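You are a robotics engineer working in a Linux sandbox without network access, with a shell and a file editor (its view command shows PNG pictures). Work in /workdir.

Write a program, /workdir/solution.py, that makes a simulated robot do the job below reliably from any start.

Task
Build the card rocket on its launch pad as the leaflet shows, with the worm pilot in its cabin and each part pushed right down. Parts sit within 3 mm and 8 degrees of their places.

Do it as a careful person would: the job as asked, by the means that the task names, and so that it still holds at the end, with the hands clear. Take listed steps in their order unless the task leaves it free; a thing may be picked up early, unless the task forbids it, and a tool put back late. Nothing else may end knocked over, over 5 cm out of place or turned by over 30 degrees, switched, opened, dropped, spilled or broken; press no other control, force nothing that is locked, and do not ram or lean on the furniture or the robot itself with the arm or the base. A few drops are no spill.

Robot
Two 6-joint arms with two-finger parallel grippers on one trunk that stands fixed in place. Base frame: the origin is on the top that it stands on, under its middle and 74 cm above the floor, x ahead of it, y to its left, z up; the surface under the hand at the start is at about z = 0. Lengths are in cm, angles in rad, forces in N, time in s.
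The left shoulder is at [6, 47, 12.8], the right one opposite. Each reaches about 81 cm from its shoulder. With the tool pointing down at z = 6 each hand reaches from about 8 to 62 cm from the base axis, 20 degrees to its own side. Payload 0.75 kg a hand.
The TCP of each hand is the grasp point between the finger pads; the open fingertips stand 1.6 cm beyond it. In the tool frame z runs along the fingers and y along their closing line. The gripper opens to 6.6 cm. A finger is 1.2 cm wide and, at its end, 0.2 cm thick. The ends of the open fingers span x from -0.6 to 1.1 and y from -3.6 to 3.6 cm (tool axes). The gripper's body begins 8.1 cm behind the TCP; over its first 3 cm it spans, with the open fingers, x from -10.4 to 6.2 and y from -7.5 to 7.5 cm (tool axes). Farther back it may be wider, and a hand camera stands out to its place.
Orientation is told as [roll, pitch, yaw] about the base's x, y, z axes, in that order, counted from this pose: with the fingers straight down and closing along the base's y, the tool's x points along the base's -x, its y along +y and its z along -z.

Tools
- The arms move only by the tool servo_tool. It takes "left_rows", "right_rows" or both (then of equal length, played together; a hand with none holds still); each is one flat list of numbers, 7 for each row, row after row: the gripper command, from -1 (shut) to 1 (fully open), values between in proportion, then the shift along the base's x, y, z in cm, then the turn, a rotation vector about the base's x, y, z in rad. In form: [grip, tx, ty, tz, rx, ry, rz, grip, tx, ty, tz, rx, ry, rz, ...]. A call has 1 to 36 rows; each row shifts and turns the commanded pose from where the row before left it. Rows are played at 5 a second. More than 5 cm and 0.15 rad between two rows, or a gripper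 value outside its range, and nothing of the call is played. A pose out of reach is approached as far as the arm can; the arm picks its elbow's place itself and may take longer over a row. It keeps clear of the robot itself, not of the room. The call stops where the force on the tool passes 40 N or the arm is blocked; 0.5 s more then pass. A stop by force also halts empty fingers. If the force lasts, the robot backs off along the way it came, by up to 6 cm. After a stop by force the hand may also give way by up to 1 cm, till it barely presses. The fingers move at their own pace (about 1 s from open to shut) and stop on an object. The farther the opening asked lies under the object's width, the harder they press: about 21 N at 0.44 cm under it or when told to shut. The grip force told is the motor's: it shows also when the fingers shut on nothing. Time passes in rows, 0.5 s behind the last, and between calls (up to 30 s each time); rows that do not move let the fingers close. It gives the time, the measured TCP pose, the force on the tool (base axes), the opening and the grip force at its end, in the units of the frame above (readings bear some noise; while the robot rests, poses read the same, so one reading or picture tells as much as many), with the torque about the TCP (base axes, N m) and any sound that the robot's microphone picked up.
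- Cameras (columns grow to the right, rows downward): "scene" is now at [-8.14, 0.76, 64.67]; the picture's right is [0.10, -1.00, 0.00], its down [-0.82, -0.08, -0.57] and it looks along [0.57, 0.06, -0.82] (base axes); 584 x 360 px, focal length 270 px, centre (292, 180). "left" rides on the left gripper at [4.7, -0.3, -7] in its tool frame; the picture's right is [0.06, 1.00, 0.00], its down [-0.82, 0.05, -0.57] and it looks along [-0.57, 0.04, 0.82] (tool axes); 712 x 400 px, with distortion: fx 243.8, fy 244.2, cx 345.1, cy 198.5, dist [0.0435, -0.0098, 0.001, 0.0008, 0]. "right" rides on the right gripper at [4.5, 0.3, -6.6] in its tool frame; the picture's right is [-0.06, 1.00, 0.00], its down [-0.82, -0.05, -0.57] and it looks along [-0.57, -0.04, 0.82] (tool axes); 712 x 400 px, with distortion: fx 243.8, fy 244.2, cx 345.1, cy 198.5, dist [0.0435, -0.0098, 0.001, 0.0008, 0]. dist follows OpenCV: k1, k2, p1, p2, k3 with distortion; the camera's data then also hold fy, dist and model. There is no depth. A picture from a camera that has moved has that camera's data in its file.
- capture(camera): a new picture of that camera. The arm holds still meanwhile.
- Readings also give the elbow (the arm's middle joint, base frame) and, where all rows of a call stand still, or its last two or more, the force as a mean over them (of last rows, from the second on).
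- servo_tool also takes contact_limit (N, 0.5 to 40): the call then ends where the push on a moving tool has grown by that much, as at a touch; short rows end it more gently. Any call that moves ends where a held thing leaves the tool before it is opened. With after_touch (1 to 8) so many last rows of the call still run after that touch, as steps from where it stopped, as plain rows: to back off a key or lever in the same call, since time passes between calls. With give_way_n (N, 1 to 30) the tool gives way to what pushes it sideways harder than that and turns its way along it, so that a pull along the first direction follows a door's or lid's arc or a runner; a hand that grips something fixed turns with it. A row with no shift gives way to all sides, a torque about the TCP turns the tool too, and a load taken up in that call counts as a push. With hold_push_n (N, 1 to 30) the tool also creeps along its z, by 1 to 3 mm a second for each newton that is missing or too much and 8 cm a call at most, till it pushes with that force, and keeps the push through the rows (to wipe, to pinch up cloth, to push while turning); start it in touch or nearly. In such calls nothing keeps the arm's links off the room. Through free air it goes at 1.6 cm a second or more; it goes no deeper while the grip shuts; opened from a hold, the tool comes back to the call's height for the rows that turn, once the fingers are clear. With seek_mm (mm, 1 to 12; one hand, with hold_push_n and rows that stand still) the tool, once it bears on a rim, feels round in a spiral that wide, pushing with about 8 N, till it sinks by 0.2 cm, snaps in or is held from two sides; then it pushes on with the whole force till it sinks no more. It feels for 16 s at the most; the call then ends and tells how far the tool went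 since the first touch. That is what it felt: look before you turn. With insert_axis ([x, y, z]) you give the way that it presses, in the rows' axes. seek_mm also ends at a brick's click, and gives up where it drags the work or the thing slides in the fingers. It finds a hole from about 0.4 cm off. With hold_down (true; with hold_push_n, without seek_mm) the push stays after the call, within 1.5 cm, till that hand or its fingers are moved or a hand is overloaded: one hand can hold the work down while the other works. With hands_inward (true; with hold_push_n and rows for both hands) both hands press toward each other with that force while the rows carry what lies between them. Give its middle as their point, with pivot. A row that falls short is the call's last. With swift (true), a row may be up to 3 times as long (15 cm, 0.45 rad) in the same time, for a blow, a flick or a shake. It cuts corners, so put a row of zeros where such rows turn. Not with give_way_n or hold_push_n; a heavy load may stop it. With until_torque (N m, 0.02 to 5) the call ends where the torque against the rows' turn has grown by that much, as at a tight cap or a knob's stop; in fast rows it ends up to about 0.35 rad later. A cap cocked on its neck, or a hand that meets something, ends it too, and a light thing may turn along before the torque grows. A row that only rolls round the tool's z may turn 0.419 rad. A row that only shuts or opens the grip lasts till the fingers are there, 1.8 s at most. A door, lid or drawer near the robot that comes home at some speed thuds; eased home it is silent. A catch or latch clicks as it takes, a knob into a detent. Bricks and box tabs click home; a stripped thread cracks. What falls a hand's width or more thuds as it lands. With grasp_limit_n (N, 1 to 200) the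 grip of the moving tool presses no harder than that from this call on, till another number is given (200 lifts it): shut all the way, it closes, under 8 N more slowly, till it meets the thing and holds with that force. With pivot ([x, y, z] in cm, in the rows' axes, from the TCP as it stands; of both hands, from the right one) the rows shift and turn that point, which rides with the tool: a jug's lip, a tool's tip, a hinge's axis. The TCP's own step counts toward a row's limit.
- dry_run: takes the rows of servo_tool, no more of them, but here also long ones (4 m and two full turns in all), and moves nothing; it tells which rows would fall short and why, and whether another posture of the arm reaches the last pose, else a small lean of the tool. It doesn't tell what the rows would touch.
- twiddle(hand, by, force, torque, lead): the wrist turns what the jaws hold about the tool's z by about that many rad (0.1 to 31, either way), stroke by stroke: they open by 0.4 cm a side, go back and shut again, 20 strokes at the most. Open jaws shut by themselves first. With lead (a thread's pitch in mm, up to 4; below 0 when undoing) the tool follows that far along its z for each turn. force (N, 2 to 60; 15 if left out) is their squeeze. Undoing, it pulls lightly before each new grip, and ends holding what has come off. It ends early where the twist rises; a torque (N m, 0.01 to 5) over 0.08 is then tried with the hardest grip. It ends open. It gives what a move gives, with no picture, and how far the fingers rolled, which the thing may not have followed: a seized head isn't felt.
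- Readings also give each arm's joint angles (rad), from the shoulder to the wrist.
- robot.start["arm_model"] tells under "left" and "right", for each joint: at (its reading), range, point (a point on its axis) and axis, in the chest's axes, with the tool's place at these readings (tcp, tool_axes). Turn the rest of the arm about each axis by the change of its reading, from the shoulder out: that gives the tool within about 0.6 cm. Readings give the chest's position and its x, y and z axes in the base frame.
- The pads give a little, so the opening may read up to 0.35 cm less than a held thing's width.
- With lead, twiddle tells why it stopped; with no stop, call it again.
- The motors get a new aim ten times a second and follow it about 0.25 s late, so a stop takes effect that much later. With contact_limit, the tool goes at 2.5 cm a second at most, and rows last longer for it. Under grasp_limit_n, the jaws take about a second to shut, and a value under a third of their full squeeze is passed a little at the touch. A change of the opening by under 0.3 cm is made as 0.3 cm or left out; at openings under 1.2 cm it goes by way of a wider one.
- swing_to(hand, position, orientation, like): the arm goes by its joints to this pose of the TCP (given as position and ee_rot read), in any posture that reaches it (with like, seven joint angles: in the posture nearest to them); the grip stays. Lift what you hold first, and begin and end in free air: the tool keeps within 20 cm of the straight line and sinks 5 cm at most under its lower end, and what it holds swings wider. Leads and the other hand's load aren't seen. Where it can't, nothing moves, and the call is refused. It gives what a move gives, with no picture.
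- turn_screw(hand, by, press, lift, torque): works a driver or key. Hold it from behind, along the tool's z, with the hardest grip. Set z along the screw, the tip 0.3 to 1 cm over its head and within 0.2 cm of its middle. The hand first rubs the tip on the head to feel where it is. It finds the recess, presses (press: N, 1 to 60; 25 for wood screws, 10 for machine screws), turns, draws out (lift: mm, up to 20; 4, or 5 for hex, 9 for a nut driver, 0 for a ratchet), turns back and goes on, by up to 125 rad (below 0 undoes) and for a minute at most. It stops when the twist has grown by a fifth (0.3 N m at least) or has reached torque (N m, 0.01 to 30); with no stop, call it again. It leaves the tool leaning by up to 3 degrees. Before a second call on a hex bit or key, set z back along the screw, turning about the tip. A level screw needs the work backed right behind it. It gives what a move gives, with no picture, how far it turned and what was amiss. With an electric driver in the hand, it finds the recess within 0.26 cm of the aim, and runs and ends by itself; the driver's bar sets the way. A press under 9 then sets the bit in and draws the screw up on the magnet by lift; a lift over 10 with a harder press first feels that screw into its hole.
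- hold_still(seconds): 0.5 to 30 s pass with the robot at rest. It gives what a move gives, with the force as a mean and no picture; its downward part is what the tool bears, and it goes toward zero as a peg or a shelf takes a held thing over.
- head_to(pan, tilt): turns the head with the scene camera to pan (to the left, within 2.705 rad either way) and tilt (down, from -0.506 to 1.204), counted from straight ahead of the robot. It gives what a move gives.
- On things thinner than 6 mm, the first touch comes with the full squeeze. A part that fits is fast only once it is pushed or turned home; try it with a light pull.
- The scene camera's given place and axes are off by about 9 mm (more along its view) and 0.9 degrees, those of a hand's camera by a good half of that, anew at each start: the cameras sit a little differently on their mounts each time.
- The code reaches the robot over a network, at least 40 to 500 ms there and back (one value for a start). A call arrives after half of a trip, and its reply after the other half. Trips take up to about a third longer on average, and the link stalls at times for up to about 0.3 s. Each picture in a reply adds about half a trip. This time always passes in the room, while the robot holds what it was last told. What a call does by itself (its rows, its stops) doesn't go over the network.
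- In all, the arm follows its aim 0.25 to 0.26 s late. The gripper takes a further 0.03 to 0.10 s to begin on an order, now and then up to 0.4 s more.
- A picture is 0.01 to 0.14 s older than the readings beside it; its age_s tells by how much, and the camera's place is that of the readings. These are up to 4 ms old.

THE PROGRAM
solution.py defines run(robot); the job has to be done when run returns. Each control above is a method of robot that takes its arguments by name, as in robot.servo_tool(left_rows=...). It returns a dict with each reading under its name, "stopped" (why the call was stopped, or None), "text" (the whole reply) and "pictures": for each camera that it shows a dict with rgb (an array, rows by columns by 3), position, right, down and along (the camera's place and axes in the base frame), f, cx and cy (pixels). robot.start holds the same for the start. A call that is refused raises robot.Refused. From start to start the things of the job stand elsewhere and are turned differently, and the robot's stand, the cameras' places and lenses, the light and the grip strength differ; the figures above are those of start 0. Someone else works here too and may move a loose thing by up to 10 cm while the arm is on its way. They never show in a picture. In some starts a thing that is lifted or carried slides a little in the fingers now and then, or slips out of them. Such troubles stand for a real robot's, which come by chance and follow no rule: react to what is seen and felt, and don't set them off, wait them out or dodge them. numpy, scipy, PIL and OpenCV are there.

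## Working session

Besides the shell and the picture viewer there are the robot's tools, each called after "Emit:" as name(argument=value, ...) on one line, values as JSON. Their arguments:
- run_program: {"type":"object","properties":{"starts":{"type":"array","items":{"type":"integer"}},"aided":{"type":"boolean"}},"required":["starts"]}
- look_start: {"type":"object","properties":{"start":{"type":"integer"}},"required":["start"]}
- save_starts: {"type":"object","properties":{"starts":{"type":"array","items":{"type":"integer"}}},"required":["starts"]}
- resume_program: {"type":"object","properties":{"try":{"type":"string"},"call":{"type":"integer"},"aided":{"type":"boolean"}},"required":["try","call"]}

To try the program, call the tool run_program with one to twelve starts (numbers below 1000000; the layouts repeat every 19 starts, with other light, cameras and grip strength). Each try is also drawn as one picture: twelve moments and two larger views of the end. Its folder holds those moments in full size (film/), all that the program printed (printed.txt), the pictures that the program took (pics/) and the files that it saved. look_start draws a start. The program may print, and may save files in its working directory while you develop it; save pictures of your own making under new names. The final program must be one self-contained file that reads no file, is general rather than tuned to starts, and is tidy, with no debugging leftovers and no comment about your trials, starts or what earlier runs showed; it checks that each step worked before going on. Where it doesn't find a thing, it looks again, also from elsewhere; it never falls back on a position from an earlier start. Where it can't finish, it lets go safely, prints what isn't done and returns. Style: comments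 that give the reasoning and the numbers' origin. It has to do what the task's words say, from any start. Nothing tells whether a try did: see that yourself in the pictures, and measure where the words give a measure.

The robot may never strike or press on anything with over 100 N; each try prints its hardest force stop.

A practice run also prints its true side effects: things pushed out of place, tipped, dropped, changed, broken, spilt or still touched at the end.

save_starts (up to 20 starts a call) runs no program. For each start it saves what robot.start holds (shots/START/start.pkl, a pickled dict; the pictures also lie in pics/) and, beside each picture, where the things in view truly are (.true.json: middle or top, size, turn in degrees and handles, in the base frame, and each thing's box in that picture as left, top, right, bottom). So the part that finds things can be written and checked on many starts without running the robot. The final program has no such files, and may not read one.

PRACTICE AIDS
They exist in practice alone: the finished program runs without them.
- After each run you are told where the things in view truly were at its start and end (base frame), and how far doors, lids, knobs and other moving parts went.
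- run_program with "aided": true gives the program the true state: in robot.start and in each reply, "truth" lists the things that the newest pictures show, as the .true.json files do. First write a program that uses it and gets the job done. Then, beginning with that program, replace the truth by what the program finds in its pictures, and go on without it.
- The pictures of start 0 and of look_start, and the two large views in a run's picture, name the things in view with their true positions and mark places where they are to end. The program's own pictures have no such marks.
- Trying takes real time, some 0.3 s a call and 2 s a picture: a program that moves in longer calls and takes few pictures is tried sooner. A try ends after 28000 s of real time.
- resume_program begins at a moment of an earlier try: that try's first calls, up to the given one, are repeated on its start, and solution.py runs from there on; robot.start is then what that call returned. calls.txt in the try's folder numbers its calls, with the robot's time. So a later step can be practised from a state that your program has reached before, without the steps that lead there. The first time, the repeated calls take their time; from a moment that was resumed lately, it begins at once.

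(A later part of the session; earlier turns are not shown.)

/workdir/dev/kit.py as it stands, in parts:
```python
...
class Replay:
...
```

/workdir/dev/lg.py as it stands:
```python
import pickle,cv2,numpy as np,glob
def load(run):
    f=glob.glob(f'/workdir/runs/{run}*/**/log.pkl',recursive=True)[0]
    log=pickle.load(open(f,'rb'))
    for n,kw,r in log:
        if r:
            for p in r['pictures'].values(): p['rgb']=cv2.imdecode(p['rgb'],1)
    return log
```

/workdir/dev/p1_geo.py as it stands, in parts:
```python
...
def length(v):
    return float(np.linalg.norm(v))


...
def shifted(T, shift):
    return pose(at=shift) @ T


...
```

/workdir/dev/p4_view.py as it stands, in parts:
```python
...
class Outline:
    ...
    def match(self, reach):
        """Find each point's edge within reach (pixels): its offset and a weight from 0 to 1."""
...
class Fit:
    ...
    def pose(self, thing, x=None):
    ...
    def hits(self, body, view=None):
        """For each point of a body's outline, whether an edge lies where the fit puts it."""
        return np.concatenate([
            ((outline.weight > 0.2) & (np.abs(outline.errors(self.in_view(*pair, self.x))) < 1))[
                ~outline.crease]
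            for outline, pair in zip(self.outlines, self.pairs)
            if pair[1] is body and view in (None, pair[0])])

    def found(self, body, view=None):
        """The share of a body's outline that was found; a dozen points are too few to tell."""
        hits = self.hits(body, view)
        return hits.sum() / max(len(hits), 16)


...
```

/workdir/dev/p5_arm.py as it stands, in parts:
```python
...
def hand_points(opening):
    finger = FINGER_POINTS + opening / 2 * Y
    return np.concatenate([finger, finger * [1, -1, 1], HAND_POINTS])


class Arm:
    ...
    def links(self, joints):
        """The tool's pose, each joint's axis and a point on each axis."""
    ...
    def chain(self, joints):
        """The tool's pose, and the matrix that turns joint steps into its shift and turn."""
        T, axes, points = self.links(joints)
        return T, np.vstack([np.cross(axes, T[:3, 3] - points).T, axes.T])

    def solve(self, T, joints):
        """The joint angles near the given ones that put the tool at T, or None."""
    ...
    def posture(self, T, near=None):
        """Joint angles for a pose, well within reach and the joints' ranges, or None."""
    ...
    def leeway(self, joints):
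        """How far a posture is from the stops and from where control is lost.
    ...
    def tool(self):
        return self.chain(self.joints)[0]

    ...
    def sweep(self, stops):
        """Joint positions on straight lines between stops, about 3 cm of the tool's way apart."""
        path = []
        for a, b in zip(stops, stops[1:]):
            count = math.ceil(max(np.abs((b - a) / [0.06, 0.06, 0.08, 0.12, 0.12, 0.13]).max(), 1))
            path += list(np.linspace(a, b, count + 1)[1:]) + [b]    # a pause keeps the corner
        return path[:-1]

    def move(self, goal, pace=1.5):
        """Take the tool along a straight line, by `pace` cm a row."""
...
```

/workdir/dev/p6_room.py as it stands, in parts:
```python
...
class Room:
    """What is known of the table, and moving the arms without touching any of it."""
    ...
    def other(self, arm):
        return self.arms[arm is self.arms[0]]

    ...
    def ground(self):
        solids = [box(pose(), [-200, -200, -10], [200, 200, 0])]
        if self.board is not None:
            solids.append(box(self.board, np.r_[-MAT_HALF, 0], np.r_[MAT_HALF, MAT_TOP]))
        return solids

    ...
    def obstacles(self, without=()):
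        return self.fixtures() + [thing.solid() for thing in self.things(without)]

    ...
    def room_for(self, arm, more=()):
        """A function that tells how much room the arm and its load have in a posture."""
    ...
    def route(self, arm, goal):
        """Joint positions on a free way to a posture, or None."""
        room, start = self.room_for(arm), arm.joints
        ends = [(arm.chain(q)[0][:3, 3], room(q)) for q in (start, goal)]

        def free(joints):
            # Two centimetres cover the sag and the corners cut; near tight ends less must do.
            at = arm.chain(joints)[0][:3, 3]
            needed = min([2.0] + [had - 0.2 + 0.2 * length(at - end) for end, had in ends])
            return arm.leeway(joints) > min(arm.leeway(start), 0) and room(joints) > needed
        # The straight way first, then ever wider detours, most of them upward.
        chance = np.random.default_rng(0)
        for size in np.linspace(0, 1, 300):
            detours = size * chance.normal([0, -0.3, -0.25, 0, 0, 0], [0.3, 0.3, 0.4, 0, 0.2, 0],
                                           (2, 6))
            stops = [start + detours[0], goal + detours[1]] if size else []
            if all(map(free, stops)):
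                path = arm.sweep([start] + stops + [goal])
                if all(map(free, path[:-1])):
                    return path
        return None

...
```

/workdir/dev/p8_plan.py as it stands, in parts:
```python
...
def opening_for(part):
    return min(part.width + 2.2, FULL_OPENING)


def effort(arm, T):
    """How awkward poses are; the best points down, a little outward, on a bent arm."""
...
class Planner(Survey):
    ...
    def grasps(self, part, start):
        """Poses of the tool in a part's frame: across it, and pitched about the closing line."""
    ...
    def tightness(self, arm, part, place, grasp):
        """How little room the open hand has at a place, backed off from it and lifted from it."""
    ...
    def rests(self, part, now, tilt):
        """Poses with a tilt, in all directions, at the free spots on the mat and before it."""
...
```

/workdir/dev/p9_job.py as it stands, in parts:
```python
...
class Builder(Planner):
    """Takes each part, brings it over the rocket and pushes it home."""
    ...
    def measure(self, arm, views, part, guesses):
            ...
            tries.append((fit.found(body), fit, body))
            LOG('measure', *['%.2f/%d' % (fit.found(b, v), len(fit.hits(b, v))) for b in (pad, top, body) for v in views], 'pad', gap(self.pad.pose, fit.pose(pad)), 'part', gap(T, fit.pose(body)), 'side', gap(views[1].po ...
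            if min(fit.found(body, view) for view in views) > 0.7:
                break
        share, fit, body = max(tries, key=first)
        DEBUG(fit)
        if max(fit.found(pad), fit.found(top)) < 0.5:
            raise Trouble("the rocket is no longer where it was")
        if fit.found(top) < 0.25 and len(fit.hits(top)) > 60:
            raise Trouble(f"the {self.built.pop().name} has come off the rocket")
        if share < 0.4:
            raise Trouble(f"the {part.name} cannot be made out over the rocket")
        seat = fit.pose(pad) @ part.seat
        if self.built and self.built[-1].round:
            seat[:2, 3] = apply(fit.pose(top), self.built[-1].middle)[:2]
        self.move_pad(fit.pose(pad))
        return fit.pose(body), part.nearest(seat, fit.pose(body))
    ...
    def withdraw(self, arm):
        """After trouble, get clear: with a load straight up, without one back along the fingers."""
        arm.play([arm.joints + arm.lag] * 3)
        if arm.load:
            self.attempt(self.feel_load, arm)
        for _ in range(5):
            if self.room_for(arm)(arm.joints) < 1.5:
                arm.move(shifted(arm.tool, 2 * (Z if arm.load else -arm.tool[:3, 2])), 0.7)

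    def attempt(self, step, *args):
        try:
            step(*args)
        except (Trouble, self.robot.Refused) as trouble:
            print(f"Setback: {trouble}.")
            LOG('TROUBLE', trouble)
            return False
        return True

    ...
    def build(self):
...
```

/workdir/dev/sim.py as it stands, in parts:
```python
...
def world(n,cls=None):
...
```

View /workdir/runs/029_start1908/film.png

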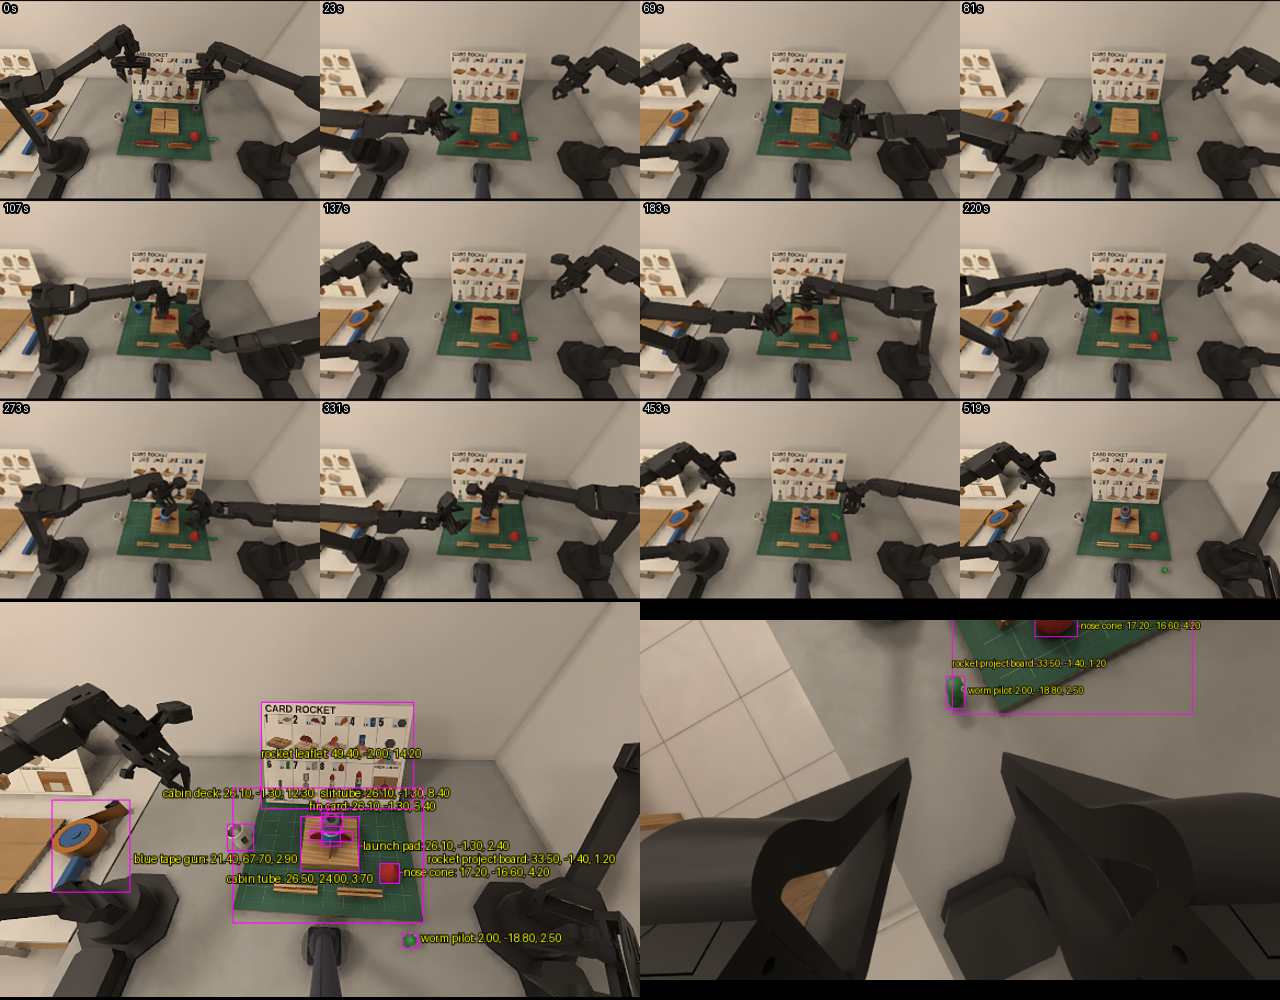

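```bash
cd /workdir/dev; cat rp.py; sed -n 1,200p kit.py | grep -n "class Replay" -A32; cat sim.py | head -70; cat t67.py
```

```text
"rp.py RUN [calls...] : replay a log through the present pieces; draw the fits made at these calls"
from kit import *
import kit,traceback
exec(open('/workdir/dev/e7.py').read(),kit.__dict__)
import os; os.chdir('/tmp')
log=load(sys.argv[1]); kit.Rec.save=lambda s:None
calls=[int(c) for c in sys.argv[2:]]; R=Replay(log); ims=[]
K=float(os.environ.get('K',2.5))
def DEBUG(fit):
    if R.i+1 in calls:
        for v in dict.fromkeys(p[0] for p in fit.pairs):
            O=[o for o,p in zip(fit.outlines,fit.pairs) if p[0] is v]
            pts=O[-1].at
            box=None if not len(pts) else np.r_[np.maximum(pts.min(0)-45,0),np.minimum(pts.max(0)+45,v.size)].astype(int)
            ims.append(draw(v,O,k=K,box=box,text=str(R.i+1)))
        if R.i+1==max(calls): sheet(ims); raise SystemExit
kit.DEBUG=DEBUG
kit.run(R)
40:class Replay:
41-    "plays a log back to the program: same calls in the same order"
42-    class Refused(Exception): pass
43-    def __init__(s,log): s.log=[e for e in log if e[0]!='note']; s.start=log[0][2]; s.i=0
44-    def __getattr__(s,n):
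45-        def g(**kw):
46-            s.i+=1
47-            if s.i>=len(s.log) or s.log[s.i][0]!=n: raise EOFError('log ends or differs at %d'%s.i)
48-            return s.log[s.i][2]
49-        return g
"offline: a perfect arm and the poses found in the start pictures"
from kit import *
import kit,os
class Kin:
    class Refused(Exception): pass
    def __init__(s,st): s.start=st; s.n=0
def world(n,cls=None):
    st=pickle.load(open(f'/workdir/shots/{n}/start.pkl','rb')); S=(cls or Builder)(Kin(st))
    f=f'/tmp/world{n}.pkl'
    if not os.path.exists(f):
        T=json.load(open(glob.glob(f'/workdir/shots/{n}/pics/*scene*.true.json')[0])); T=T if isinstance(T,list) else T.get('things',T)
        v=View(st['pictures']['scene']); L=kit.LOG; kit.LOG=lambda *a:None; S.find_board(v); S.update(v); kit.LOG=L
        b=[t for t in T if 'board' in t['name']][0]; board=pose(turn(math.radians(b['yaw']+90)*Z),np.r_[b['centre'][:2],0])
        t=[t for t in T if t['name']=='launch pad'][0]; pad=pose(turn(math.radians(t['yaw'])*Z),np.r_[t['centre'][:2],.9]); pad=turned(pad,math.pi*(pad[0,1]>0)*Z)
        P=[]
        for k,p in enumerate(S.parts):
            if k<2: P.append(board@RACKS[k]@pose(turn(math.pi/2*Z),[0,0,1.2])); continue
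            ts=[t for t in T if t['name'] in p.name]
            if not ts: P.append(p.pose); continue
            R=np.eye(3) if p.pose is None or ts[0]['tilt']<3 else p.pose[:3,:3]
            P.append(pose(R,ts[0]['centre']-R@p.middle))
        pickle.dump((board,pad,P),open(f,'wb'))
    S.board,S.pad.pose,P=pickle.load(open(f,'rb'))
    for p,T in zip(S.parts,P): p.pose=T
    for a in S.arms:
        def follow(path,a=a): a.read=path[-1].copy(); S.robot.n+=len(path)
        def opening(w,a=a,**k): a.opening=w
        a.follow=follow; a.set_opening=opening
    for a in S.arms: S.park(a)
    return S
def saved(name):
    d=pickle.load(open(f'/tmp/aside_{name}.pkl','rb')); run=name.rsplit('_',1)[0]; S=world(int(run.split('start')[1])%19)
    S.board,S.pad.pose=d['board'],d['pad']
    for p,T in zip(S.parts,d['parts']): p.pose=T
    S.built=S.parts[:d['built']]; return S
from sim import *
for name in sys.argv[1:]:
    S=saved(name); p=S.parts[len(S.built)]; print(name,p.name,p.pose[:3,3],p.pose[:3,2],'pad',S.pad.pose[:2,3],'board',S.board[:2,3])
    for k in range(4):
        t=time.time(); r=S.plan(p,S.seats(p)); direct=bool(r); r=r or S.detour(p)
        if not r: print('  none',time.time()-t); break
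        c,arm,g,place=r
        print('  ','direct' if direct else 'aside',arm.side,round(c,2),'take',(p.pose@g)[:3,2],'put',(place@g)[:3,2],'at',place[:3,3],place[:3,2],'%.1fs'%(time.time()-t))
        if direct: break
        p.pose=place
        if tilt_of(place)<.5: p.pose=S.stood(p,turn(swing(place[:3,2],Z))@place[:3,:3],p.centre+Z,p.centre)
```

```bash
cd /workdir/dev; cat > t78.py <<'E'
"replay a run; save the Room's state at every failed route"
from kit import *
import kit,os,pickle
os.chdir('/tmp'); log=load(sys.argv[1]); R=Replay(log); kit.LOG=lambda *a:None; kit.DEBUG=lambda f:None; kit.TRUE=lambda *a:None
S=Builder(R); old=Room.route
def route(self,arm,goal):
    p=old(self,arm,goal)
    if p is None and R.i>=int(sys.argv[2]):
        room=self.room_for(arm); print(R.i,'start',arm.joints,'goal',goal,'room',room(arm.joints),'leeway',arm.leeway(arm.joints),arm.tool[:3,3],arm.tool[:3,2],'wrist',arm.links(arm.joints)[2][4],'limits',arm.limits.T)
        for q in arm.sweep([arm.joints,goal]): print('  %.2f %.2f'%(room(q),arm.leeway(q)),arm.chain(q)[0][:3,3],arm.links(q)[2][4])
        pickle.dump(dict(board=self.board,pad=self.pad.pose,parts=[p.pose for p in self.parts],built=len(self.built),joints=[a.joints for a in self.arms],opening=arm.opening),open('/tmp/route_%s.pkl'%sys.argv[1],'wb'))
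        raise SystemExit
    return p
Room.route=route
S.build()
E
time timeout 570 python3 t78.py 029_start1908 318
```

```text
320 start [ 2.212 -0.431  2.635 -0.814  0.76  -1.507] goal [ 0.57  -0.388  1.924  0.     1.506 -0.001] room 1.2799976054899673 leeway 0.23496536853257505 [  0.17  -22.475   8.615] [ 0.219  0.543 -0.81 ] wrist [ -4.204 -33.342  24.802] limits [[-3.054 -1.815  0.035 -3.054 -1.833 -3.054]
 [ 3.054  1.222  3.107  3.054  2.199  3.054]]
  1.08 0.25 [  1.487 -21.994   9.114] [ -3.64  -32.381  25.395]
  0.90 0.27 [  2.821 -21.611   9.608] [ -2.991 -31.452  25.998]
  0.74 0.28 [  4.162 -21.325  10.098] [ -2.259 -30.564  26.61 ]
  0.61 0.29 [  5.503 -21.131  10.584] [ -1.448 -29.722  27.231]
  0.51 0.31 [  6.835 -21.027  11.067] [ -0.56  -28.934  27.861]
  0.42 0.32 [  8.153 -21.008  11.549] [  0.399 -28.206  28.499]
  0.37 0.33 [  9.449 -21.069  12.03 ] [  1.424 -27.544  29.146]
  0.33 0.34 [ 10.718 -21.206  12.512] [  2.511 -26.954  29.799]
  0.32 0.36 [ 11.957 -21.412  12.996] [  3.653 -26.442  30.46 ]
  0.34 0.37 [ 13.16  -21.683  13.483] [  4.845 -26.011  31.128]
  0.37 0.38 [ 14.327 -22.014  13.973] [  6.079 -25.666  31.803]
  0.43 0.39 [ 15.453 -22.398  14.47 ] [  7.348 -25.41   32.483]
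  0.51 0.40 [ 16.539 -22.832  14.973] [  8.645 -25.247  33.169]
  0.62 0.41 [ 17.582 -23.31   15.484] [  9.964 -25.178  33.861]
  0.74 0.41 [ 18.583 -23.828  16.004] [ 11.295 -25.206  34.557]
  0.88 0.42 [ 19.542 -24.381  16.534] [ 12.632 -25.331  35.258]
  1.05 0.43 [ 20.459 -24.967  17.076] [ 13.966 -25.555  35.964]
  1.23 0.44 [ 21.334 -25.581  17.63 ] [ 15.29  -25.876  36.673]
  1.43 0.44 [ 22.169 -26.222  18.197] [ 16.596 -26.294  37.385]
  1.65 0.45 [ 22.965 -26.886  18.778] [ 17.876 -26.808  38.1  ]
  1.88 0.45 [ 23.722 -27.573  19.374] [ 19.122 -27.415  38.818]
  2.13 0.46 [ 24.441 -28.28   19.986] [ 20.328 -28.113  39.538]
  2.39 0.46 [ 25.124 -29.006  20.613] [ 21.486 -28.898  40.26 ]
  2.66 0.46 [ 25.77  -29.75   21.257] [ 22.588 -29.766  40.983]
  2.94 0.47 [ 26.381 -30.512  21.918] [ 23.63  -30.713  41.708]
  3.24 0.47 [ 26.956 -31.291  22.595] [ 24.604 -31.734  42.432]
  3.54 0.47 [ 27.496 -32.087  23.289] [ 25.505 -32.824  43.157]
  3.85 0.47 [ 28.  -32.9  24. ] [ 26.328 -33.975  43.882]
real	1m34.400s
user	1m53.941s
sys	0m0.822s
```

```bash
cd /workdir/dev; cat > t79.py <<'E'
from sim import *
d=pickle.load(open('/tmp/route_029_start1908.pkl','rb')); S=world(8)
S.board,S.pad.pose=d['board'],d['pad']
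for p,T in zip(S.parts,d['parts']): p.pose=T
S.built=S.parts[:d['built']]
for a,q in zip(S.arms,d['joints']): a.read=q
arm=S.arms[1]; arm.opening=d['opening']; room=S.room_for(arm); q=arm.joints
solids=S.ground()+S.obstacles()+S.other(arm).solids(); P=hand_points(arm.opening)
print([round(arm.room(q,P,[s]),1) for s in solids])
for j in range(6): print(j,[round(room(q+np.eye(6)[j]*s),2) for s in (-.4,-.2,-.1,-.05,0,.05,.1,.2,.4)])
t=time.time(); print(S.route(arm,arm.parked) is not None, time.time()-t)
E
timeout 200 python3 t79.py
```

```text
[np.float64(7.1), np.float64(7.3), np.float64(1.3), np.float64(14.1), np.float64(58.0), np.float64(3.5), np.float64(36.5), np.float64(26.0), np.float64(12.7), np.float64(20.9), np.float64(27.4), np.float64(27.2), np.float64(28.8), np.float64(28.7), np.float64(3.8), np.float64(49.9), np.float64(13.0), np.float64(55.2), np.float64(59.9), np.float64(60.9), np.float64(60.5), np.float64(54.6), np.float64(55.6), np.float64(62.3)]
0 [np.float64(0.09), np.float64(0.57), np.float64(0.91), np.float64(1.1), np.float64(1.3), np.float64(1.52), np.float64(1.76), np.float64(2.26), np.float64(3.41)]
1 [np.float64(-7.52), np.float64(-3.32), np.float64(-1.05), np.float64(0.12), np.float64(1.3), np.float64(2.5), np.float64(2.46), np.float64(2.32), np.float64(-2.22)]
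2 [np.float64(1.3), np.float64(1.3), np.float64(1.3), np.float64(1.3), np.float64(1.3), np.float64(1.3), np.float64(0.96), np.float64(-2.07), np.float64(-9.11)]
3 [np.float64(1.3), np.float64(1.3), np.float64(1.3), np.float64(1.3), np.float64(1.3), np.float64(1.3), np.float64(1.3), np.float64(1.3), np.float64(1.3)]
4 [np.float64(1.3), np.float64(1.3), np.float64(1.3), np.float64(1.3), np.float64(1.3), np.float64(1.3), np.float64(1.3), np.float64(1.3), np.float64(0.5)]
5 [np.float64(0.66), np.float64(1.3), np.float64(1.3), np.float64(1.3), np.float64(1.3), np.float64(1.3), np.float64(1.3), np.float64(1.3), np.float64(1.3)]
False 0.48407626152038574
```

```bash
cd /workdir/dev; cat > t80.py <<'E'
"how often do routers fail between parked and postures that the planner accepts?"
from sim import *
def make(kind):
    def route(self, arm, goal):
        room, start = self.room_for(arm), arm.joints
        ends = [(arm.chain(q)[0][:3, 3], room(q)) for q in (start, goal)]
        def free(joints):
            at = arm.chain(joints)[0][:3, 3]
            needed = min([2.0] + [had - 0.2 + 0.2 * length(at - end) for end, had in ends])
            return arm.leeway(joints) > min(arm.leeway(start), 0) and room(joints) > needed
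        chance = np.random.default_rng(0)
        if kind<2:
          for mean in ([0, -0.3, -0.25, 0, 0, 0],[0, 0.1, -0.5, 0, 0, 0])[:kind+1]:
            for size in np.linspace(0, 1, 300):
                detours = size * chance.normal(mean, [0.3, 0.3, 0.4, 0, 0.2, 0], (2, 6))
                stops = [start + detours[0], goal + detours[1]] if size else []
                if all(map(free, stops)):
                    path = arm.sweep([start] + stops + [goal])
                    if all(map(free, path[:-1])): return path
          return None
        def clear(a, b): return all(map(free, arm.sweep([a, b])[-2::-1]))
        if clear(start,goal): return arm.sweep([start,goal])
        ways=[[start]],[[goal]]
        for k,size in enumerate(np.linspace(0.05, 1, 600)):
            own,other=ways[k%2],ways[1-k%2]
            way=own[int(len(own)*chance.random()**3)]
            stop=way[-1]+size*chance.normal([0, -0.1, -0.3, 0, 0, 0], [0.3, 0.3, 0.4, 0, 0.2, 0])
            if free(stop) and clear(way[-1],stop):
                own.append(way+[stop])
                for rest in (other[0],other[-1]):
                    if clear(stop,rest[-1]):
                        stops=own[-1]+rest[::-1]
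                        return arm.sweep(stops[::-1] if k%2 else stops)
        return None
    return route
R=[make(k) for k in range(3)]; rng=np.random.default_rng(int(sys.argv[1])); res=[]; t0=time.time()
while time.time()-t0<float(sys.argv[2]):
    n=rng.integers(19); S=world(n); k=rng.integers(2,7); S.built=S.parts[:k]
    for p in S.built: p.pose=S.pad.pose@p.seat
    part=S.parts[k]
    if part.pose is None: continue
    for _ in range(25):
        places=S.rests(part,pose(),rng.choice([0,part.lying])); place=places[rng.integers(len(places))]; arm=S.arms[rng.integers(2)]
        G=S.grasps(part,place); G=G[effort(arm,place@G)<1.2]
        if not len(G): continue
        g=G[rng.integers(len(G))]
        if S.tightness(arm,part,place,g)==np.inf: continue
        part.pose=place; arm.opening=opening_for(part); arm.read=arm.posture(place@g@pose(at=-6*Z),arm.posture(place@g)); row=[]
        for r in R:
            t=time.time(); p=r(S,arm,arm.parked); row+=[np.nan if p is None else len(p),time.time()-t]
        res.append(row); arm.read=arm.parked
res=np.array(res); print(len(res),'fails',np.isnan(res[:,::2]).sum(0),'len',np.nanmean(res[:,::2],0),np.nanmax(res[:,::2],0),'time',res[:,1::2].mean(0),res[:,1::2].max(0))
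E
timeout 400 python3 t80.py 0 200 & timeout 400 python3 t80.py 1 200; wait
```

```text
762 fails [1 0 0] len [17.828 17.841 17.934] [42. 42. 38.] time [0.054 0.054 0.089] [0.541 0.674 2.654]
849 fails [0 0 0] len [17.359 17.359 17.511] [36. 36. 38.] time [0.049 0.049 0.075] [0.484 0.485 1.664]
```

```bash
cd /workdir/dev; python3 - <<'E'
s=open('p6_room.py').read()
old=s[s.index("        # The straight way first, then ever wider"):s.index("            stops = [start + detours[0]")]
new='''        # The straight way first, then ever wider detours. Most lead upward: by the shoulder, or,
        # as that may bring the elbow to the wall, by the elbow.
        chance = np.random.default_rng(0)
        lifts = [0, -0.3, -0.25, 0, 0, 0], [0, 0.1, -0.5, 0, 0, 0]
        for lift, size in itertools.product(lifts, np.linspace(0, 1, 300)):
            detours = size * chance.normal(lift, [0.3, 0.3, 0.4, 0, 0.2, 0], (2, 6))
'''
s=s.replace(old,new); open('p6_room.py','w').write(s)
s=open('p9_job.py').read()
old=s[s.index("        for _ in range(5):\n            if self.room_for(arm)(arm.joints) < 1.5"):s.index("    def attempt(")]
new='''        room = self.room_for(arm)
        for _ in range(5):
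            goal = shifted(arm.tool, 2 * (Z if arm.load else -arm.tool[:3, 2]))
            joints, now = arm.solve(goal, arm.joints), room(arm.joints)
            if now > 1.5 or joints is None or room(joints) < now - 0.2:
                return
            arm.move(goal, 0.7)

'''
s=s.replace(old,new); open('p9_job.py','w').write(s)
E
timeout 100 python3 t79.py | tail -1; grep -n "def withdraw" -A16 p9_job.py
```

```text
True 0.9977731704711914
267:    def withdraw(self, arm):
268-        """After trouble, get clear: with a load straight up, without one back along the fingers."""
269-        arm.play([arm.joints + arm.lag] * 3)
270-        if arm.load:
271-            self.attempt(self.feel_load, arm)
272-        room = self.room_for(arm)
273-        for _ in range(5):
274-            goal = shifted(arm.tool, 2 * (Z if arm.load else -arm.tool[:3, 2]))
275-            joints, now = arm.solve(goal, arm.joints), room(arm.joints)
276-            if now > 1.5 or joints is None or room(joints) < now - 0.2:
277-                return
278-            arm.move(goal, 0.7)
279-
280-    def attempt(self, step, *args):
281-        try:
282-            step(*args)
283-        except (Trouble, self.robot.Refused) as trouble:
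```

```bash
cd /workdir; cat > dev/margins.py <<'E'
import sys,re,collections,numpy as np
D=collections.defaultdict(list)
for run in sys.argv[1:]:
    part=None; last=[]
    for l in open(run+'/out.txt'):
        w=l.split()
        if len(w)<2: continue
        if w[1] in('plan','aside'): part=w[2]+w[3]
        if w[1]=='hover': D['hover',part].append(float(w[2]))
        if w[1]=='in' : D['inhand',part].append(float(w[5]))
        if w[1]=='inspect': D['inspect',w[2]+w[3]].append(float([x for x in w[3:] if re.match(r'^[01]\.\d',x)][0]))
        if w[1]=='sight': D['sight',''].append(float(w[2]))
        if w[1]=='measure':
            f=[(float(x.split('/')[0]),int(x.split('/')[1])) for x in w[2:8]]
            last.append([sum(a*n for a,n in f[k:k+2])/max(16,sum(n for a,n in f[k:k+2])) for k in (0,2,4)])
        elif last:
            b=max(last,key=lambda r:r[2]); last=[]
            D['m_pad',part].append(b[0]); D['m_top',part].append(b[1]); D['m_part',part].append(b[2])
for k in sorted(D): print(*k,len(D[k]),np.sort(D[k])[:3].round(2),np.median(D[k]).round(2))
E
python3 dev/margins.py runs/029_*
```

```text
hover cabindeck 10 [0.72 0.83 0.84] 0.86
hover cabintube 9 [0.89 0.89 0.89] 0.91
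hover nosecone 11 [0.95 0.96 0.99] 0.99
hover orangefin 10 [0.84 0.88 0.9 ] 0.97
hover redfin 10 [0.88 0.9  0.93] 0.95
hover slittube 11 [0.85 0.86 0.87] 0.91
hover wormpilot 12 [0.73 0.74 0.76] 0.79
inhand cabindeck 20 [0.66 0.7  0.71] 0.73
inhand cabintube 18 [0.67 0.68 0.68] 0.73
inhand nosecone 22 [0.79 0.8  0.81] 0.88
inhand slittube 22 [0.71 0.72 0.73] 0.78
inhand wormpilot 24 [0.46 0.6  0.62] 0.78
inspect cabindeck 20 [0.84 0.85 0.85] 0.89
inspect cabintube 18 [0.9  0.91 0.92] 0.93
inspect nosecone 22 [0.92 0.93 0.94] 0.96
inspect orangefin 20 [0.82 0.82 0.83] 0.92
inspect redfin 20 [0.72 0.77 0.78] 0.94
inspect slittube 24 [0.   0.86 0.88] 0.94
inspect wormpilot 24 [0.7  0.75 0.75] 0.81
m_pad cabindeck 40 [0.82 0.82 0.84] 0.91
m_pad cabintube 38 [0.77 0.77 0.83] 0.96
m_pad nosecone 43 [0.77 0.78 0.8 ] 0.93
m_pad orangefin 42 [0.85 0.85 0.86] 0.91
m_pad redfin 41 [0.88 0.88 0.89] 0.94
m_pad slittube 43 [0.82 0.83 0.83] 0.89
m_pad wormpilot 36 [0.84 0.85 0.86] 0.91
m_part cabindeck 40 [0.61 0.61 0.65] 0.75
m_part cabintube 38 [0.64 0.64 0.65] 0.79
m_part nosecone 43 [0.61 0.61 0.61] 0.89
m_part orangefin 42 [0.41 0.52 0.59] 0.79
m_part redfin 41 [0.64 0.69 0.73] 0.87
m_part slittube 43 [0.65 0.67 0.68] 0.74
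m_part wormpilot 36 [0.56 0.58 0.64] 0.76
m_top cabindeck 40 [0.73 0.75 0.77] 0.84
m_top cabintube 38 [0. 0. 0.] 0.05
m_top nosecone 43 [0.64 0.64 0.72] 0.82
m_top orangefin 42 [0.72 0.73 0.74] 0.88
m_top redfin 41 [0.88 0.88 0.89] 0.94
m_top slittube 43 [0.43 0.6  0.65] 0.83
m_top wormpilot 36 [0.64 0.67 0.68] 0.79
sight  140 [0.83 0.84 0.86] 0.97
```

```bash
cd /workdir; for r in runs/029_*; do awk '/plan cabin tube/{f=1} /plan nose/{f=0} f&&/measure/{printf "%s %s | ", $5,$6} END{print ""}' $r/out.txt; done; grep -B3 -A6 "inspect slit tube 0.0 " runs/029_*/out.txt | cut -c1-200; grep -h -A70 "plan orange" runs/029_start1908/out.txt | grep -v push | cut -c1-230 | head -32
```

```text
0.06/7 0.67/58 | 0.06/8 0.69/58 | 0.06/6 0.69/58 | 0.06/14 0.67/58 | 0.06/6 0.68/57 | 0.12/8 0.68/59 | 0.04/26 0.58/67 | 0.00/0 0.00/0 | 0.00/0 0.00/0 | 0.00/0 0.00/0 | 0.00/0 0.00/0 | 0.00/0 0.00/0 | 0.00/0 0.00/0 | 0.00/0 0.00/4 | 0.00/10 0.00/0 | 0.00/9 0.00/0 | 0.00/9 0.00/0 | 0.00/13 0.00/0 | 0.00/10 0.00/0 | 0.00/0 0.00/0 | 0.00/0 0.00/0 | 0.00/12 0.00/0 | 
0.44/39 0.57/67 | 0.00/2 0.00/0 | 0.06/5 0.00/0 | 0.00/0 0.00/0 | 0.00/14 0.00/0 | 0.00/2 0.00/0 | 0.00/0 0.00/0 | 0.00/0 0.00/16 | 0.04/28 0.00/0 | 0.07/30 0.00/0 | 
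0.44/13 0.72/65 | 0.00/0 0.00/2 | 0.00/0 0.00/2 | 0.00/0 0.00/2 | 0.00/0 0.00/0 | 0.00/0 0.00/2 | 0.00/0 0.00/2 | 0.00/0 0.00/17 | 0.00/9 0.00/0 | 0.12/13 0.00/0 | 
0.00/4 0.53/64 | 0.00/12 0.00/0 | 0.00/12 0.00/0 | 0.00/10 0.00/0 | 0.00/21 0.00/0 | 0.00/12 0.00/0 | 0.06/10 0.00/0 | 0.00/0 0.00/12 | 0.21/24 0.00/0 | 0.16/31 0.00/0 | 0.20/49 0.00/0 | 

0.06/8 0.58/69 | 0.06/8 0.57/70 | 0.00/0 0.62/69 | 0.09/22 0.59/70 | 0.06/7 0.57/70 | 0.25/8 0.60/70 | 0.00/42 0.59/70 | 0.12/5 0.12/4 | 0.00/7 0.00/0 | 0.00/0 0.06/4 | 0.00/15 0.06/1 | 0.00/4 0.12/4 | 0.00/0 0.06/2 | 0.00/0 0.11/19 | 0.00/11 0.00/0 | 0.00/12 0.00/0 | 0.00/4 0.00/1 | 0.00/18 0.00/0 | 0.00/10 0.00/0 | 0.00/0 0.00/0 | 0.00/0 0.00/14 | 0.00/33 0.00/0 | 0.15/41 0.00/0 | 
0.00/2 0.58/59 | 0.00/0 0.00/0 | 0.00/0 0.00/0 | 0.00/12 0.00/0 | 
0.00/0 0.70/74 | 0.00/0 0.70/74 | 0.00/0 0.74/74 | 0.00/22 0.70/74 | 0.00/0 0.70/74 | 0.04/27 0.75/73 | 0.00/39 0.74/74 | 0.00/0 0.00/2 | 0.00/0 0.00/0 | 0.12/2 0.00/0 | 
0.76/17 0.71/73 | 0.00/0 0.00/0 | 0.31/5 0.00/0 | 0.06/17 0.00/0 | 
0.59/27 0.65/57 | 0.52/27 0.65/57 | 0.55/29 0.65/57 | 0.39/56 0.69/55 | 0.59/27 0.61/57 | 0.26/39 0.71/58 | 0.23/60 0.69/58 | 0.00/0 0.00/0 | 0.00/0 0.00/0 | 0.00/0 0.00/0 | 0.00/0 0.00/0 | 0.00/0 0.00/0 | 0.00/0 0.00/1 | 0.00/0 0.00/11 | 0.00/14 0.00/0 | 0.42/19 0.00/0 | 
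runs/029_start1910/out.txt-[152]   there cabin tube 0.787 [-0.188 -0.528 -0.153]
runs/029_start1910/out.txt-[152]   there nose cone 0.974 [ 0.785 -0.352  0.127]
runs/029_start1910/out.txt-[155] inspect slit tube 0.926 [27.78  18.786  4.597] 0.131
runs/029_start1910/out.txt:[157] inspect slit tube 0.0 [27.786 18.767  4.612] 0.106
runs/029_start1910/out.txt-[159]   spot slit tube [26.  13.   3.3] 0.765 [23.686 12.391  4.51 ]
runs/029_start1910/out.txt-[162] inspect slit tube 0.883 [23.566 12.31   4.584] 0.182
runs/029_start1910/out.txt-[164] inspect slit tube 0.865 [23.642 12.278  4.585] 0.277
runs/029_start1910/out.txt-[164] spin slit tube 43.261 [-12, -12, -12, 19, 48, 40, 14, -11, 8, 6, 4, 14, 22, 1, 1, -11]
runs/029_start1910/out.txt-[164] plan slit tube left 0.003 put [ 0.029 -0.197 -0.98 ] [-0.144  0.969 -0.199] at [28.472 -2.197  4.8  ]
runs/029_start1910/out.txt-[167] hover 0.858 [-0.025 -0.011 -0.03   0.001 -0.002  0.031]
[87] plan orange fin card right 0.065 put [ 0.1   -0.003 -0.995] [-0.994  0.032 -0.1  ] at [26.012 -1.307  3.   ]
[90] hover 0.987 [ 0.034 -0.009  0.07   0.001 -0.001  0.003]
[95] settled [ 0.011  0.032 -0.013] [-0.    -0.006 -0.   ]
[96] took [0.082 0.07  0.095] 0.18
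[102] measure 0.95/343 0.96/264 0.95/80 0.88/48 0.77/106 0.79/123 pad [-0.059 -0.059 -0.018 -0.004  0.006  0.002] part [ 0.225 -0.041 -0.415 -0.009 -0.072 -0.004] side [ 0.05  -0.032 -0.079]
[102] slide orange fin card [0.074 0.009 0.423] [ 0.007 -0.072  0.006]
[102] off [-0.205  0.177 -5.647] [0.045 0.092 0.006]
[106] settled [-0.02   0.002  0.331] [-0.007 -0.011  0.001]
[108] measure 0.97/234 0.97/266 0.95/78 0.85/48 0.95/105 0.81/119 pad [ 0.004  0.01  -0.042 -0.     0.004 -0.   ] part [-0.019 -0.024 -0.017 -0.004 -0.001  0.   ] side [ 0.033 -0.067 -0.072]
[108] slide orange fin card [ 0.021 -0.01   0.017] [ 0.004 -0.001 -0.   ]
[108] off [ 0.     0.028 -5.275] [ 0.002 -0.012 -0.   ]
[134] measure 0.84/333 0.94/199 0.87/130 0.95/60 0.56/106 0.80/74 pad [-0.019  0.036 -0.071 -0.002  0.007  0.003] part [ 0.021 -0.004  0.014 -0.001  0.004  0.001] side [ 0.065 -0.016 -0.062]
[134] measure 0.85/332 0.94/200 0.87/131 0.95/60 0.56/106 0.80/74 pad [-0.019  0.037 -0.071 -0.002  0.007  0.003] part [ 0.003 -0.013  0.604 -0.001  0.007  0.002] side [ 0.067 -0.013 -0.067]
[134] measure 0.94/296 0.93/201 0.91/122 0.90/58 0.50/107 0.35/75 pad [-0.02   0.036 -0.071 -0.002  0.007  0.003] part [ 0.68   0.023 -0.561  0.004 -0.097 -0.001] side [ 0.065 -0.021 -0.056]
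[134] measure 0.84/333 0.94/200 0.87/130 0.93/60 0.56/106 0.78/74 pad [-0.018  0.037 -0.072 -0.003  0.006  0.003] part [-0.947  0.004  0.397  0.002  0.247  0.006] side [ 0.068 -0.007 -0.074]
[134] measure 0.84/334 0.94/199 0.87/125 0.93/61 0.55/105 0.80/74 pad [-0.019  0.036 -0.071 -0.002  0.006  0.003] part [ 0.04   0.007 -0.579 -0.002  0.003  0.002] side [ 0.063 -0.018 -0.059]
[134] measure 0.84/333 0.94/199 0.86/125 0.97/59 0.57/104 0.78/74 pad [-0.019  0.036 -0.071 -0.002  0.006  0.003] part [ 0.024 -0.005 -0.678 -0.002  0.002  0.001] side [ 0.062 -0.019 -0.058]
[134] measure 0.98/283 0.85/215 0.92/113 0.93/43 0.73/116 0.12/110 pad [-0.019  0.036 -0.071 -0.002  0.006  0.003] part [-0.082 -0.031  0.059  0.008  0.138  0.005] side [ 0.063 -0.021 -0.063]
[134] slide orange fin card [-0.033  0.002 -0.021] [ 0.002  0.002 -0.001]
[134] off [-0.031 -0.017 -0.07 ] [-0.009  0.005 -0.001]
[138] measure 0.76/279 0.98/200 0.78/80 0.92/60 0.48/115 0.81/89 pad [ 0.045 -0.038 -0.03  -0.     0.006 -0.002] part [ 0.027 -0.013 -0.018  0.     0.007 -0.001] side [ 0.037 -0.101 -0.045]
[138] measure 0.79/280 0.99/197 0.78/80 0.94/62 0.47/115 0.76/88 pad [ 0.057 -0.039 -0.03   0.     0.006 -0.002] part [-0.006 -0.038 -0.015 -0.007  0.004 -0.002] side [ 0.045 -0.102 -0.049]
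[138] measure 0.91/228 0.81/225 0.86/71 0.84/44 0.64/188 0.04/135 pad [ 0.044 -0.039 -0.03   0.     0.005 -0.002] part [ 0.169 -0.194  0.291 -0.018  0.015 -0.003] side [ 0.04  -0.103 -0.042]
[138] measure 0.92/227 0.75/247 0.85/71 0.57/42 0.70/132 0.00/124 pad [ 0.044 -0.039 -0.03  -0.     0.005 -0.002] part [ 0.034 -0.056 -0.182  0.012 -0.012 -0.001] side [ 0.032 -0.103 -0.048]
[138] placed orange fin card [-0.027  0.023  0.012] 0.097 0.059 [([0.0, 0.0, 0.0], 0.0, 0), ([-0.1, 0.0, 0.0], 270.0, 0)]
[141]   there launch pad 0.971 [0.075 0.095 0.   ]
[141]   there slit tube 0.877 [-0.011 -0.029  0.019]
[141]   there cabin deck 0.77 [-0.075  0.008 -0.128]
[141]   there worm pilot 0.708 [-0.015  0.022 -0.035]
[141]   there cabin tube 0.955 [ 0.066 -0.088 -0.085]
[141]   there nose cone 0.97 [0.002 0.07  0.019]
[144] inspect slit tube 0.941 [31.744 13.796  4.541] 0.295
```

```bash
cd /workdir/dev; python3 - <<'E'
s=open('p9_job.py').read()
s=s.replace("        if fit.found(top) < 0.25 and len(fit.hits(top)) > 60:","        if arm.load and fit.found(top) < 0.25 and len(fit.hits(top)) > 60:")
open('p9_job.py','w').write(s)
E
cat p1_geo.py p2_shape.py; grep -v "LOG(" p[0-9]_*.py | awk -F: '{l=$0; sub(/^[^:]*:/,"",l); if (length(l)>100) print length(l), $0}'; python3 -m pyflakes --version; python3 -m pycodestyle --version; python3 -m flake8 --version
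```

```text
import itertools
import math

import cv2
import numpy as np
from scipy.optimize import least_squares
from scipy.spatial.transform import Rotation

# ---------------------------------------------------------------- geometry

X, Y, Z = np.eye(3)


def first(entry):
    return entry[0]


def unit(v):
    v = np.asarray(v, float)
    return v / np.maximum(np.linalg.norm(v, axis=-1, keepdims=True), 1e-12)


def length(v):
    return float(np.linalg.norm(v))


def wrap(angle, period=2 * math.pi):
    return (angle + period / 2) % period - period / 2


def turn(rotvec):
    return cv2.Rodrigues(np.asarray(rotvec, float))[0]


def rotvec_of(R):
    return Rotation.from_matrix(R).as_rotvec()


def pose(R=None, at=None):
    T = np.eye(4)
    if R is not None:
        T[:3, :3] = R
    if at is not None:
        T[:3, 3] = at
    return T


def inverse(T):
    return pose(T[:3, :3].T, -T[:3, :3].T @ T[:3, 3])


def apply(T, points):
    return np.asarray(points, float) @ T[:3, :3].T + T[:3, 3]


def nudge(x):
    """The pose of a shift x[:3] and a turn x[3:]."""
    return pose(turn(x[3:6]), x[:3])


def shifted(T, shift):
    return pose(at=shift) @ T


def turned(T, rotvec, about=None):
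    """T turned about base axes through a point (its own origin if none is given)."""
    about = T[:3, 3] if about is None else about
    R = turn(rotvec)
    return pose(R, about - R @ about) @ T


def spins(T, step):
    """T turned about its own z by all multiples of a step."""
    return [T @ pose(turn(k * step * Z)) for k in range(round(2 * math.pi / step))]


def gap(A, B):
    """The shift and the turn, in base axes, that take pose A to pose B."""
    return np.r_[B[:3, 3] - A[:3, 3], rotvec_of(B[:3, :3] @ A[:3, :3].T)]


def swing(a, b):
    """The shortest turn that takes direction a to direction b."""
    axis = np.cross(a, b)
    return unit(axis) * math.atan2(length(axis), a @ b)


def heading(v):
    return math.atan2(v[1], v[0])


def level(angle):
    return np.array([math.cos(angle), math.sin(angle), 0.0])


def tilt_of(T):
    return math.acos(np.clip(T[2, 2], -1, 1))


# ---------------------------------------------------------------- shapes

# Paints. NONE is whatever lies behind a body, ANY what shows through an opening in it.
NONE, ANY, WOOD, SLOT, MAT, RED, ORANGE, BLUE, WHITE, GREY, GREEN, FINGER = PAINTS = range(12)


class Shape:
    """A painted mesh of convex faces (corners anticlockwise from outside).

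    Marks are lines on its surface that the mesh does not hold (slits, windows, eyes):
    (points, paint on the left, paint on the right), as seen from outside.
    """

    def __init__(self, faces, marks=()):
        triangles, owner, normals, shared = [], [], [], {}
        for i, (corners, _) in enumerate(faces):
            c = np.array(corners, float)
            c = c[np.linalg.norm(c - np.roll(c, 1, 0), axis=1) > 1e-6]
            normals.append(unit(np.cross(c, np.roll(c, -1, 0)).sum(0)))
            triangles += [c[[0, k, k + 1]] for k in range(1, len(c) - 1)]
            owner += [i] * (len(c) - 2)
            for a, b in zip(c.round(4), np.roll(c, -1, 0).round(4)):
                shared.setdefault(tuple(sorted([tuple(a), tuple(b)])), []).append(i)
        self.triangles = np.array(triangles)
        self.normals = np.array(normals)
        paints = np.array([paint for _, paint in faces])
        self.triangle_paints = paints[owner]
        pairs = {ends: f for ends, f in shared.items() if len(f) == 2}
        self.edges = np.array(list(pairs))
        self.sides = a, b = np.array(list(pairs.values())).T
        # Faces that meet at over 60 degrees show a clear line; a chamfer's two are too faint.
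        bent = (self.normals[a] * self.normals[b]).sum(1) < math.cos(math.radians(60))
        self.sharp = bent | (paints[a] != paints[b])
        self.marks = np.array([line[k:k + 2] for line, *_ in marks
                               for k in range(len(line) - 1)]).reshape(-1, 2, 3)
        self.mark_paints = np.array([paints for line, *paints in marks
                                     for _ in line[1:]], int).reshape(-1, 2)
        self.points = np.unique(self.triangles.reshape(-1, 3).round(4), axis=0)

    def lines(self, eye):
        """The edges that can show from a point, and the paints beside them (-1: not known)."""
        to_eye = eye - self.edges[:, 0]
        a, b = ((self.normals[side] * to_eye).sum(1) > 0 for side in self.sides)
        edges = self.edges[(a != b) | (self.sharp & a)]
        return (np.concatenate([edges, self.marks]),
                np.concatenate([np.full((len(edges), 2), -1), self.mark_paints]))


def lathe(profile, paint, count=40):
    """Faces of a body turned about z. The profile runs anticlockwise in (radius, height)."""
    ring = [level(a) for a in np.linspace(0, 2 * math.pi, count + 1)]
    paints = paint if isinstance(paint, list) else [paint] * len(profile)
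    return [([r0 * p + z0 * Z, r0 * q + z0 * Z, r1 * q + z1 * Z, r1 * p + z1 * Z], colour)
            for (r0, z0), (r1, z1), colour in zip(profile, profile[1:], paints)
            for p, q in zip(ring, ring[1:])]


def plate(pieces, thickness, paint):
    """Faces of a plate in the x-z plane, made of convex pieces that run anticlockwise."""
    sides = [(a, b) for piece in pieces for a, b in zip(piece, piece[1:] + piece[:1])]
    h = thickness / 2
    faces = [[(x, -h, z) for x, z in piece] for piece in pieces]
    faces += [[(x, h, z) for x, z in piece[::-1]] for piece in pieces]
    faces += [[(a[0], -h, a[1]), (a[0], h, a[1]), (b[0], h, b[1]), (b[0], -h, b[1])]
              for a, b in sides if (b, a) not in sides]
    return [(face, paint) for face in faces]


def block(low, high, paint):
    (x0, y0, z0), (x1, y1, z1) = low, high
    faces = plate([[(x0, z0), (x1, z0), (x1, z1), (x0, z1)]], y1 - y0, paint)
    return carried(faces, pose(at=[0, (y0 + y1) / 2, 0]))


def carried(faces, T):
    return [(apply(T, corners), paint) for corners, paint in faces]


def arc(radius, height, first, last, count):
    """Part of a ball's profile between two latitudes."""
    return [(radius * math.cos(a), height + radius * math.sin(a))
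            for a in np.linspace(first, last, count)]


def quartered(line, left, right):
    """A mark and its three copies at right angles round z."""
    return [(np.array(line, float) @ turn(k * math.pi / 2 * Z).T, left, right) for k in range(4)]


def on_tube(outline, radius):
    """Points (across, height) carried along x onto a tube's wall."""
    return [(math.sqrt(radius ** 2 - y ** 2), y, z) for y, z in outline]


def loft(sections, paint):
    """Faces round a row of rectangles (z, x0, x1, y0, y1) with rising z, shut at the top."""
    rings = [[(x0, y0, z), (x1, y0, z), (x1, y1, z), (x0, y1, z)]
             for z, x0, x1, y0, y1 in sections]
    return [(rings[-1], paint)] + [([low[k - 1], low[k], high[k], high[k - 1]], paint)
                                   for low, high in zip(rings, rings[1:]) for k in range(4)]


def mirrored(faces):
    return [([(x, -y, z) for x, y, z in corners[::-1]], paint) for corners, paint in faces]


101 p5_arm.py:        That is at a straight elbow, with the wrist's two rolls in line, or the wrist over the waist.
102 p5_arm.py:        """A picture from the hand's camera, with the readings and the tool's pose that go with it."""
103 p5_arm.py:        """Shift the command itself, and turn it about a point. Sideways the tool follows to 0.5 mm."""
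104 p7_see.py:        """How much the brightness of the pad's top changes along its x and y; least along the grain."""
101 p9_job.py:        # Cards catch at the slot's ends, and the slit tube on the cards unless it is square to them.
102 p9_job.py:        wiggle = (0.25 * x, 0.25 * y, 0.04 * (part.paint == BLUE)) if part.round else (0.45 * x, 0, 0)
102 p9_job.py:        """How a part that has been let go is off its place: its middle's shift, its tilt and turn."""
102 p9_job.py:        """Press on a round part with the fingertips, set so far apart that they centre on its top."""
python3.13: No module named pyflakes
python3.13: No module named pycodestyle
python3.13: No module named flake8
```

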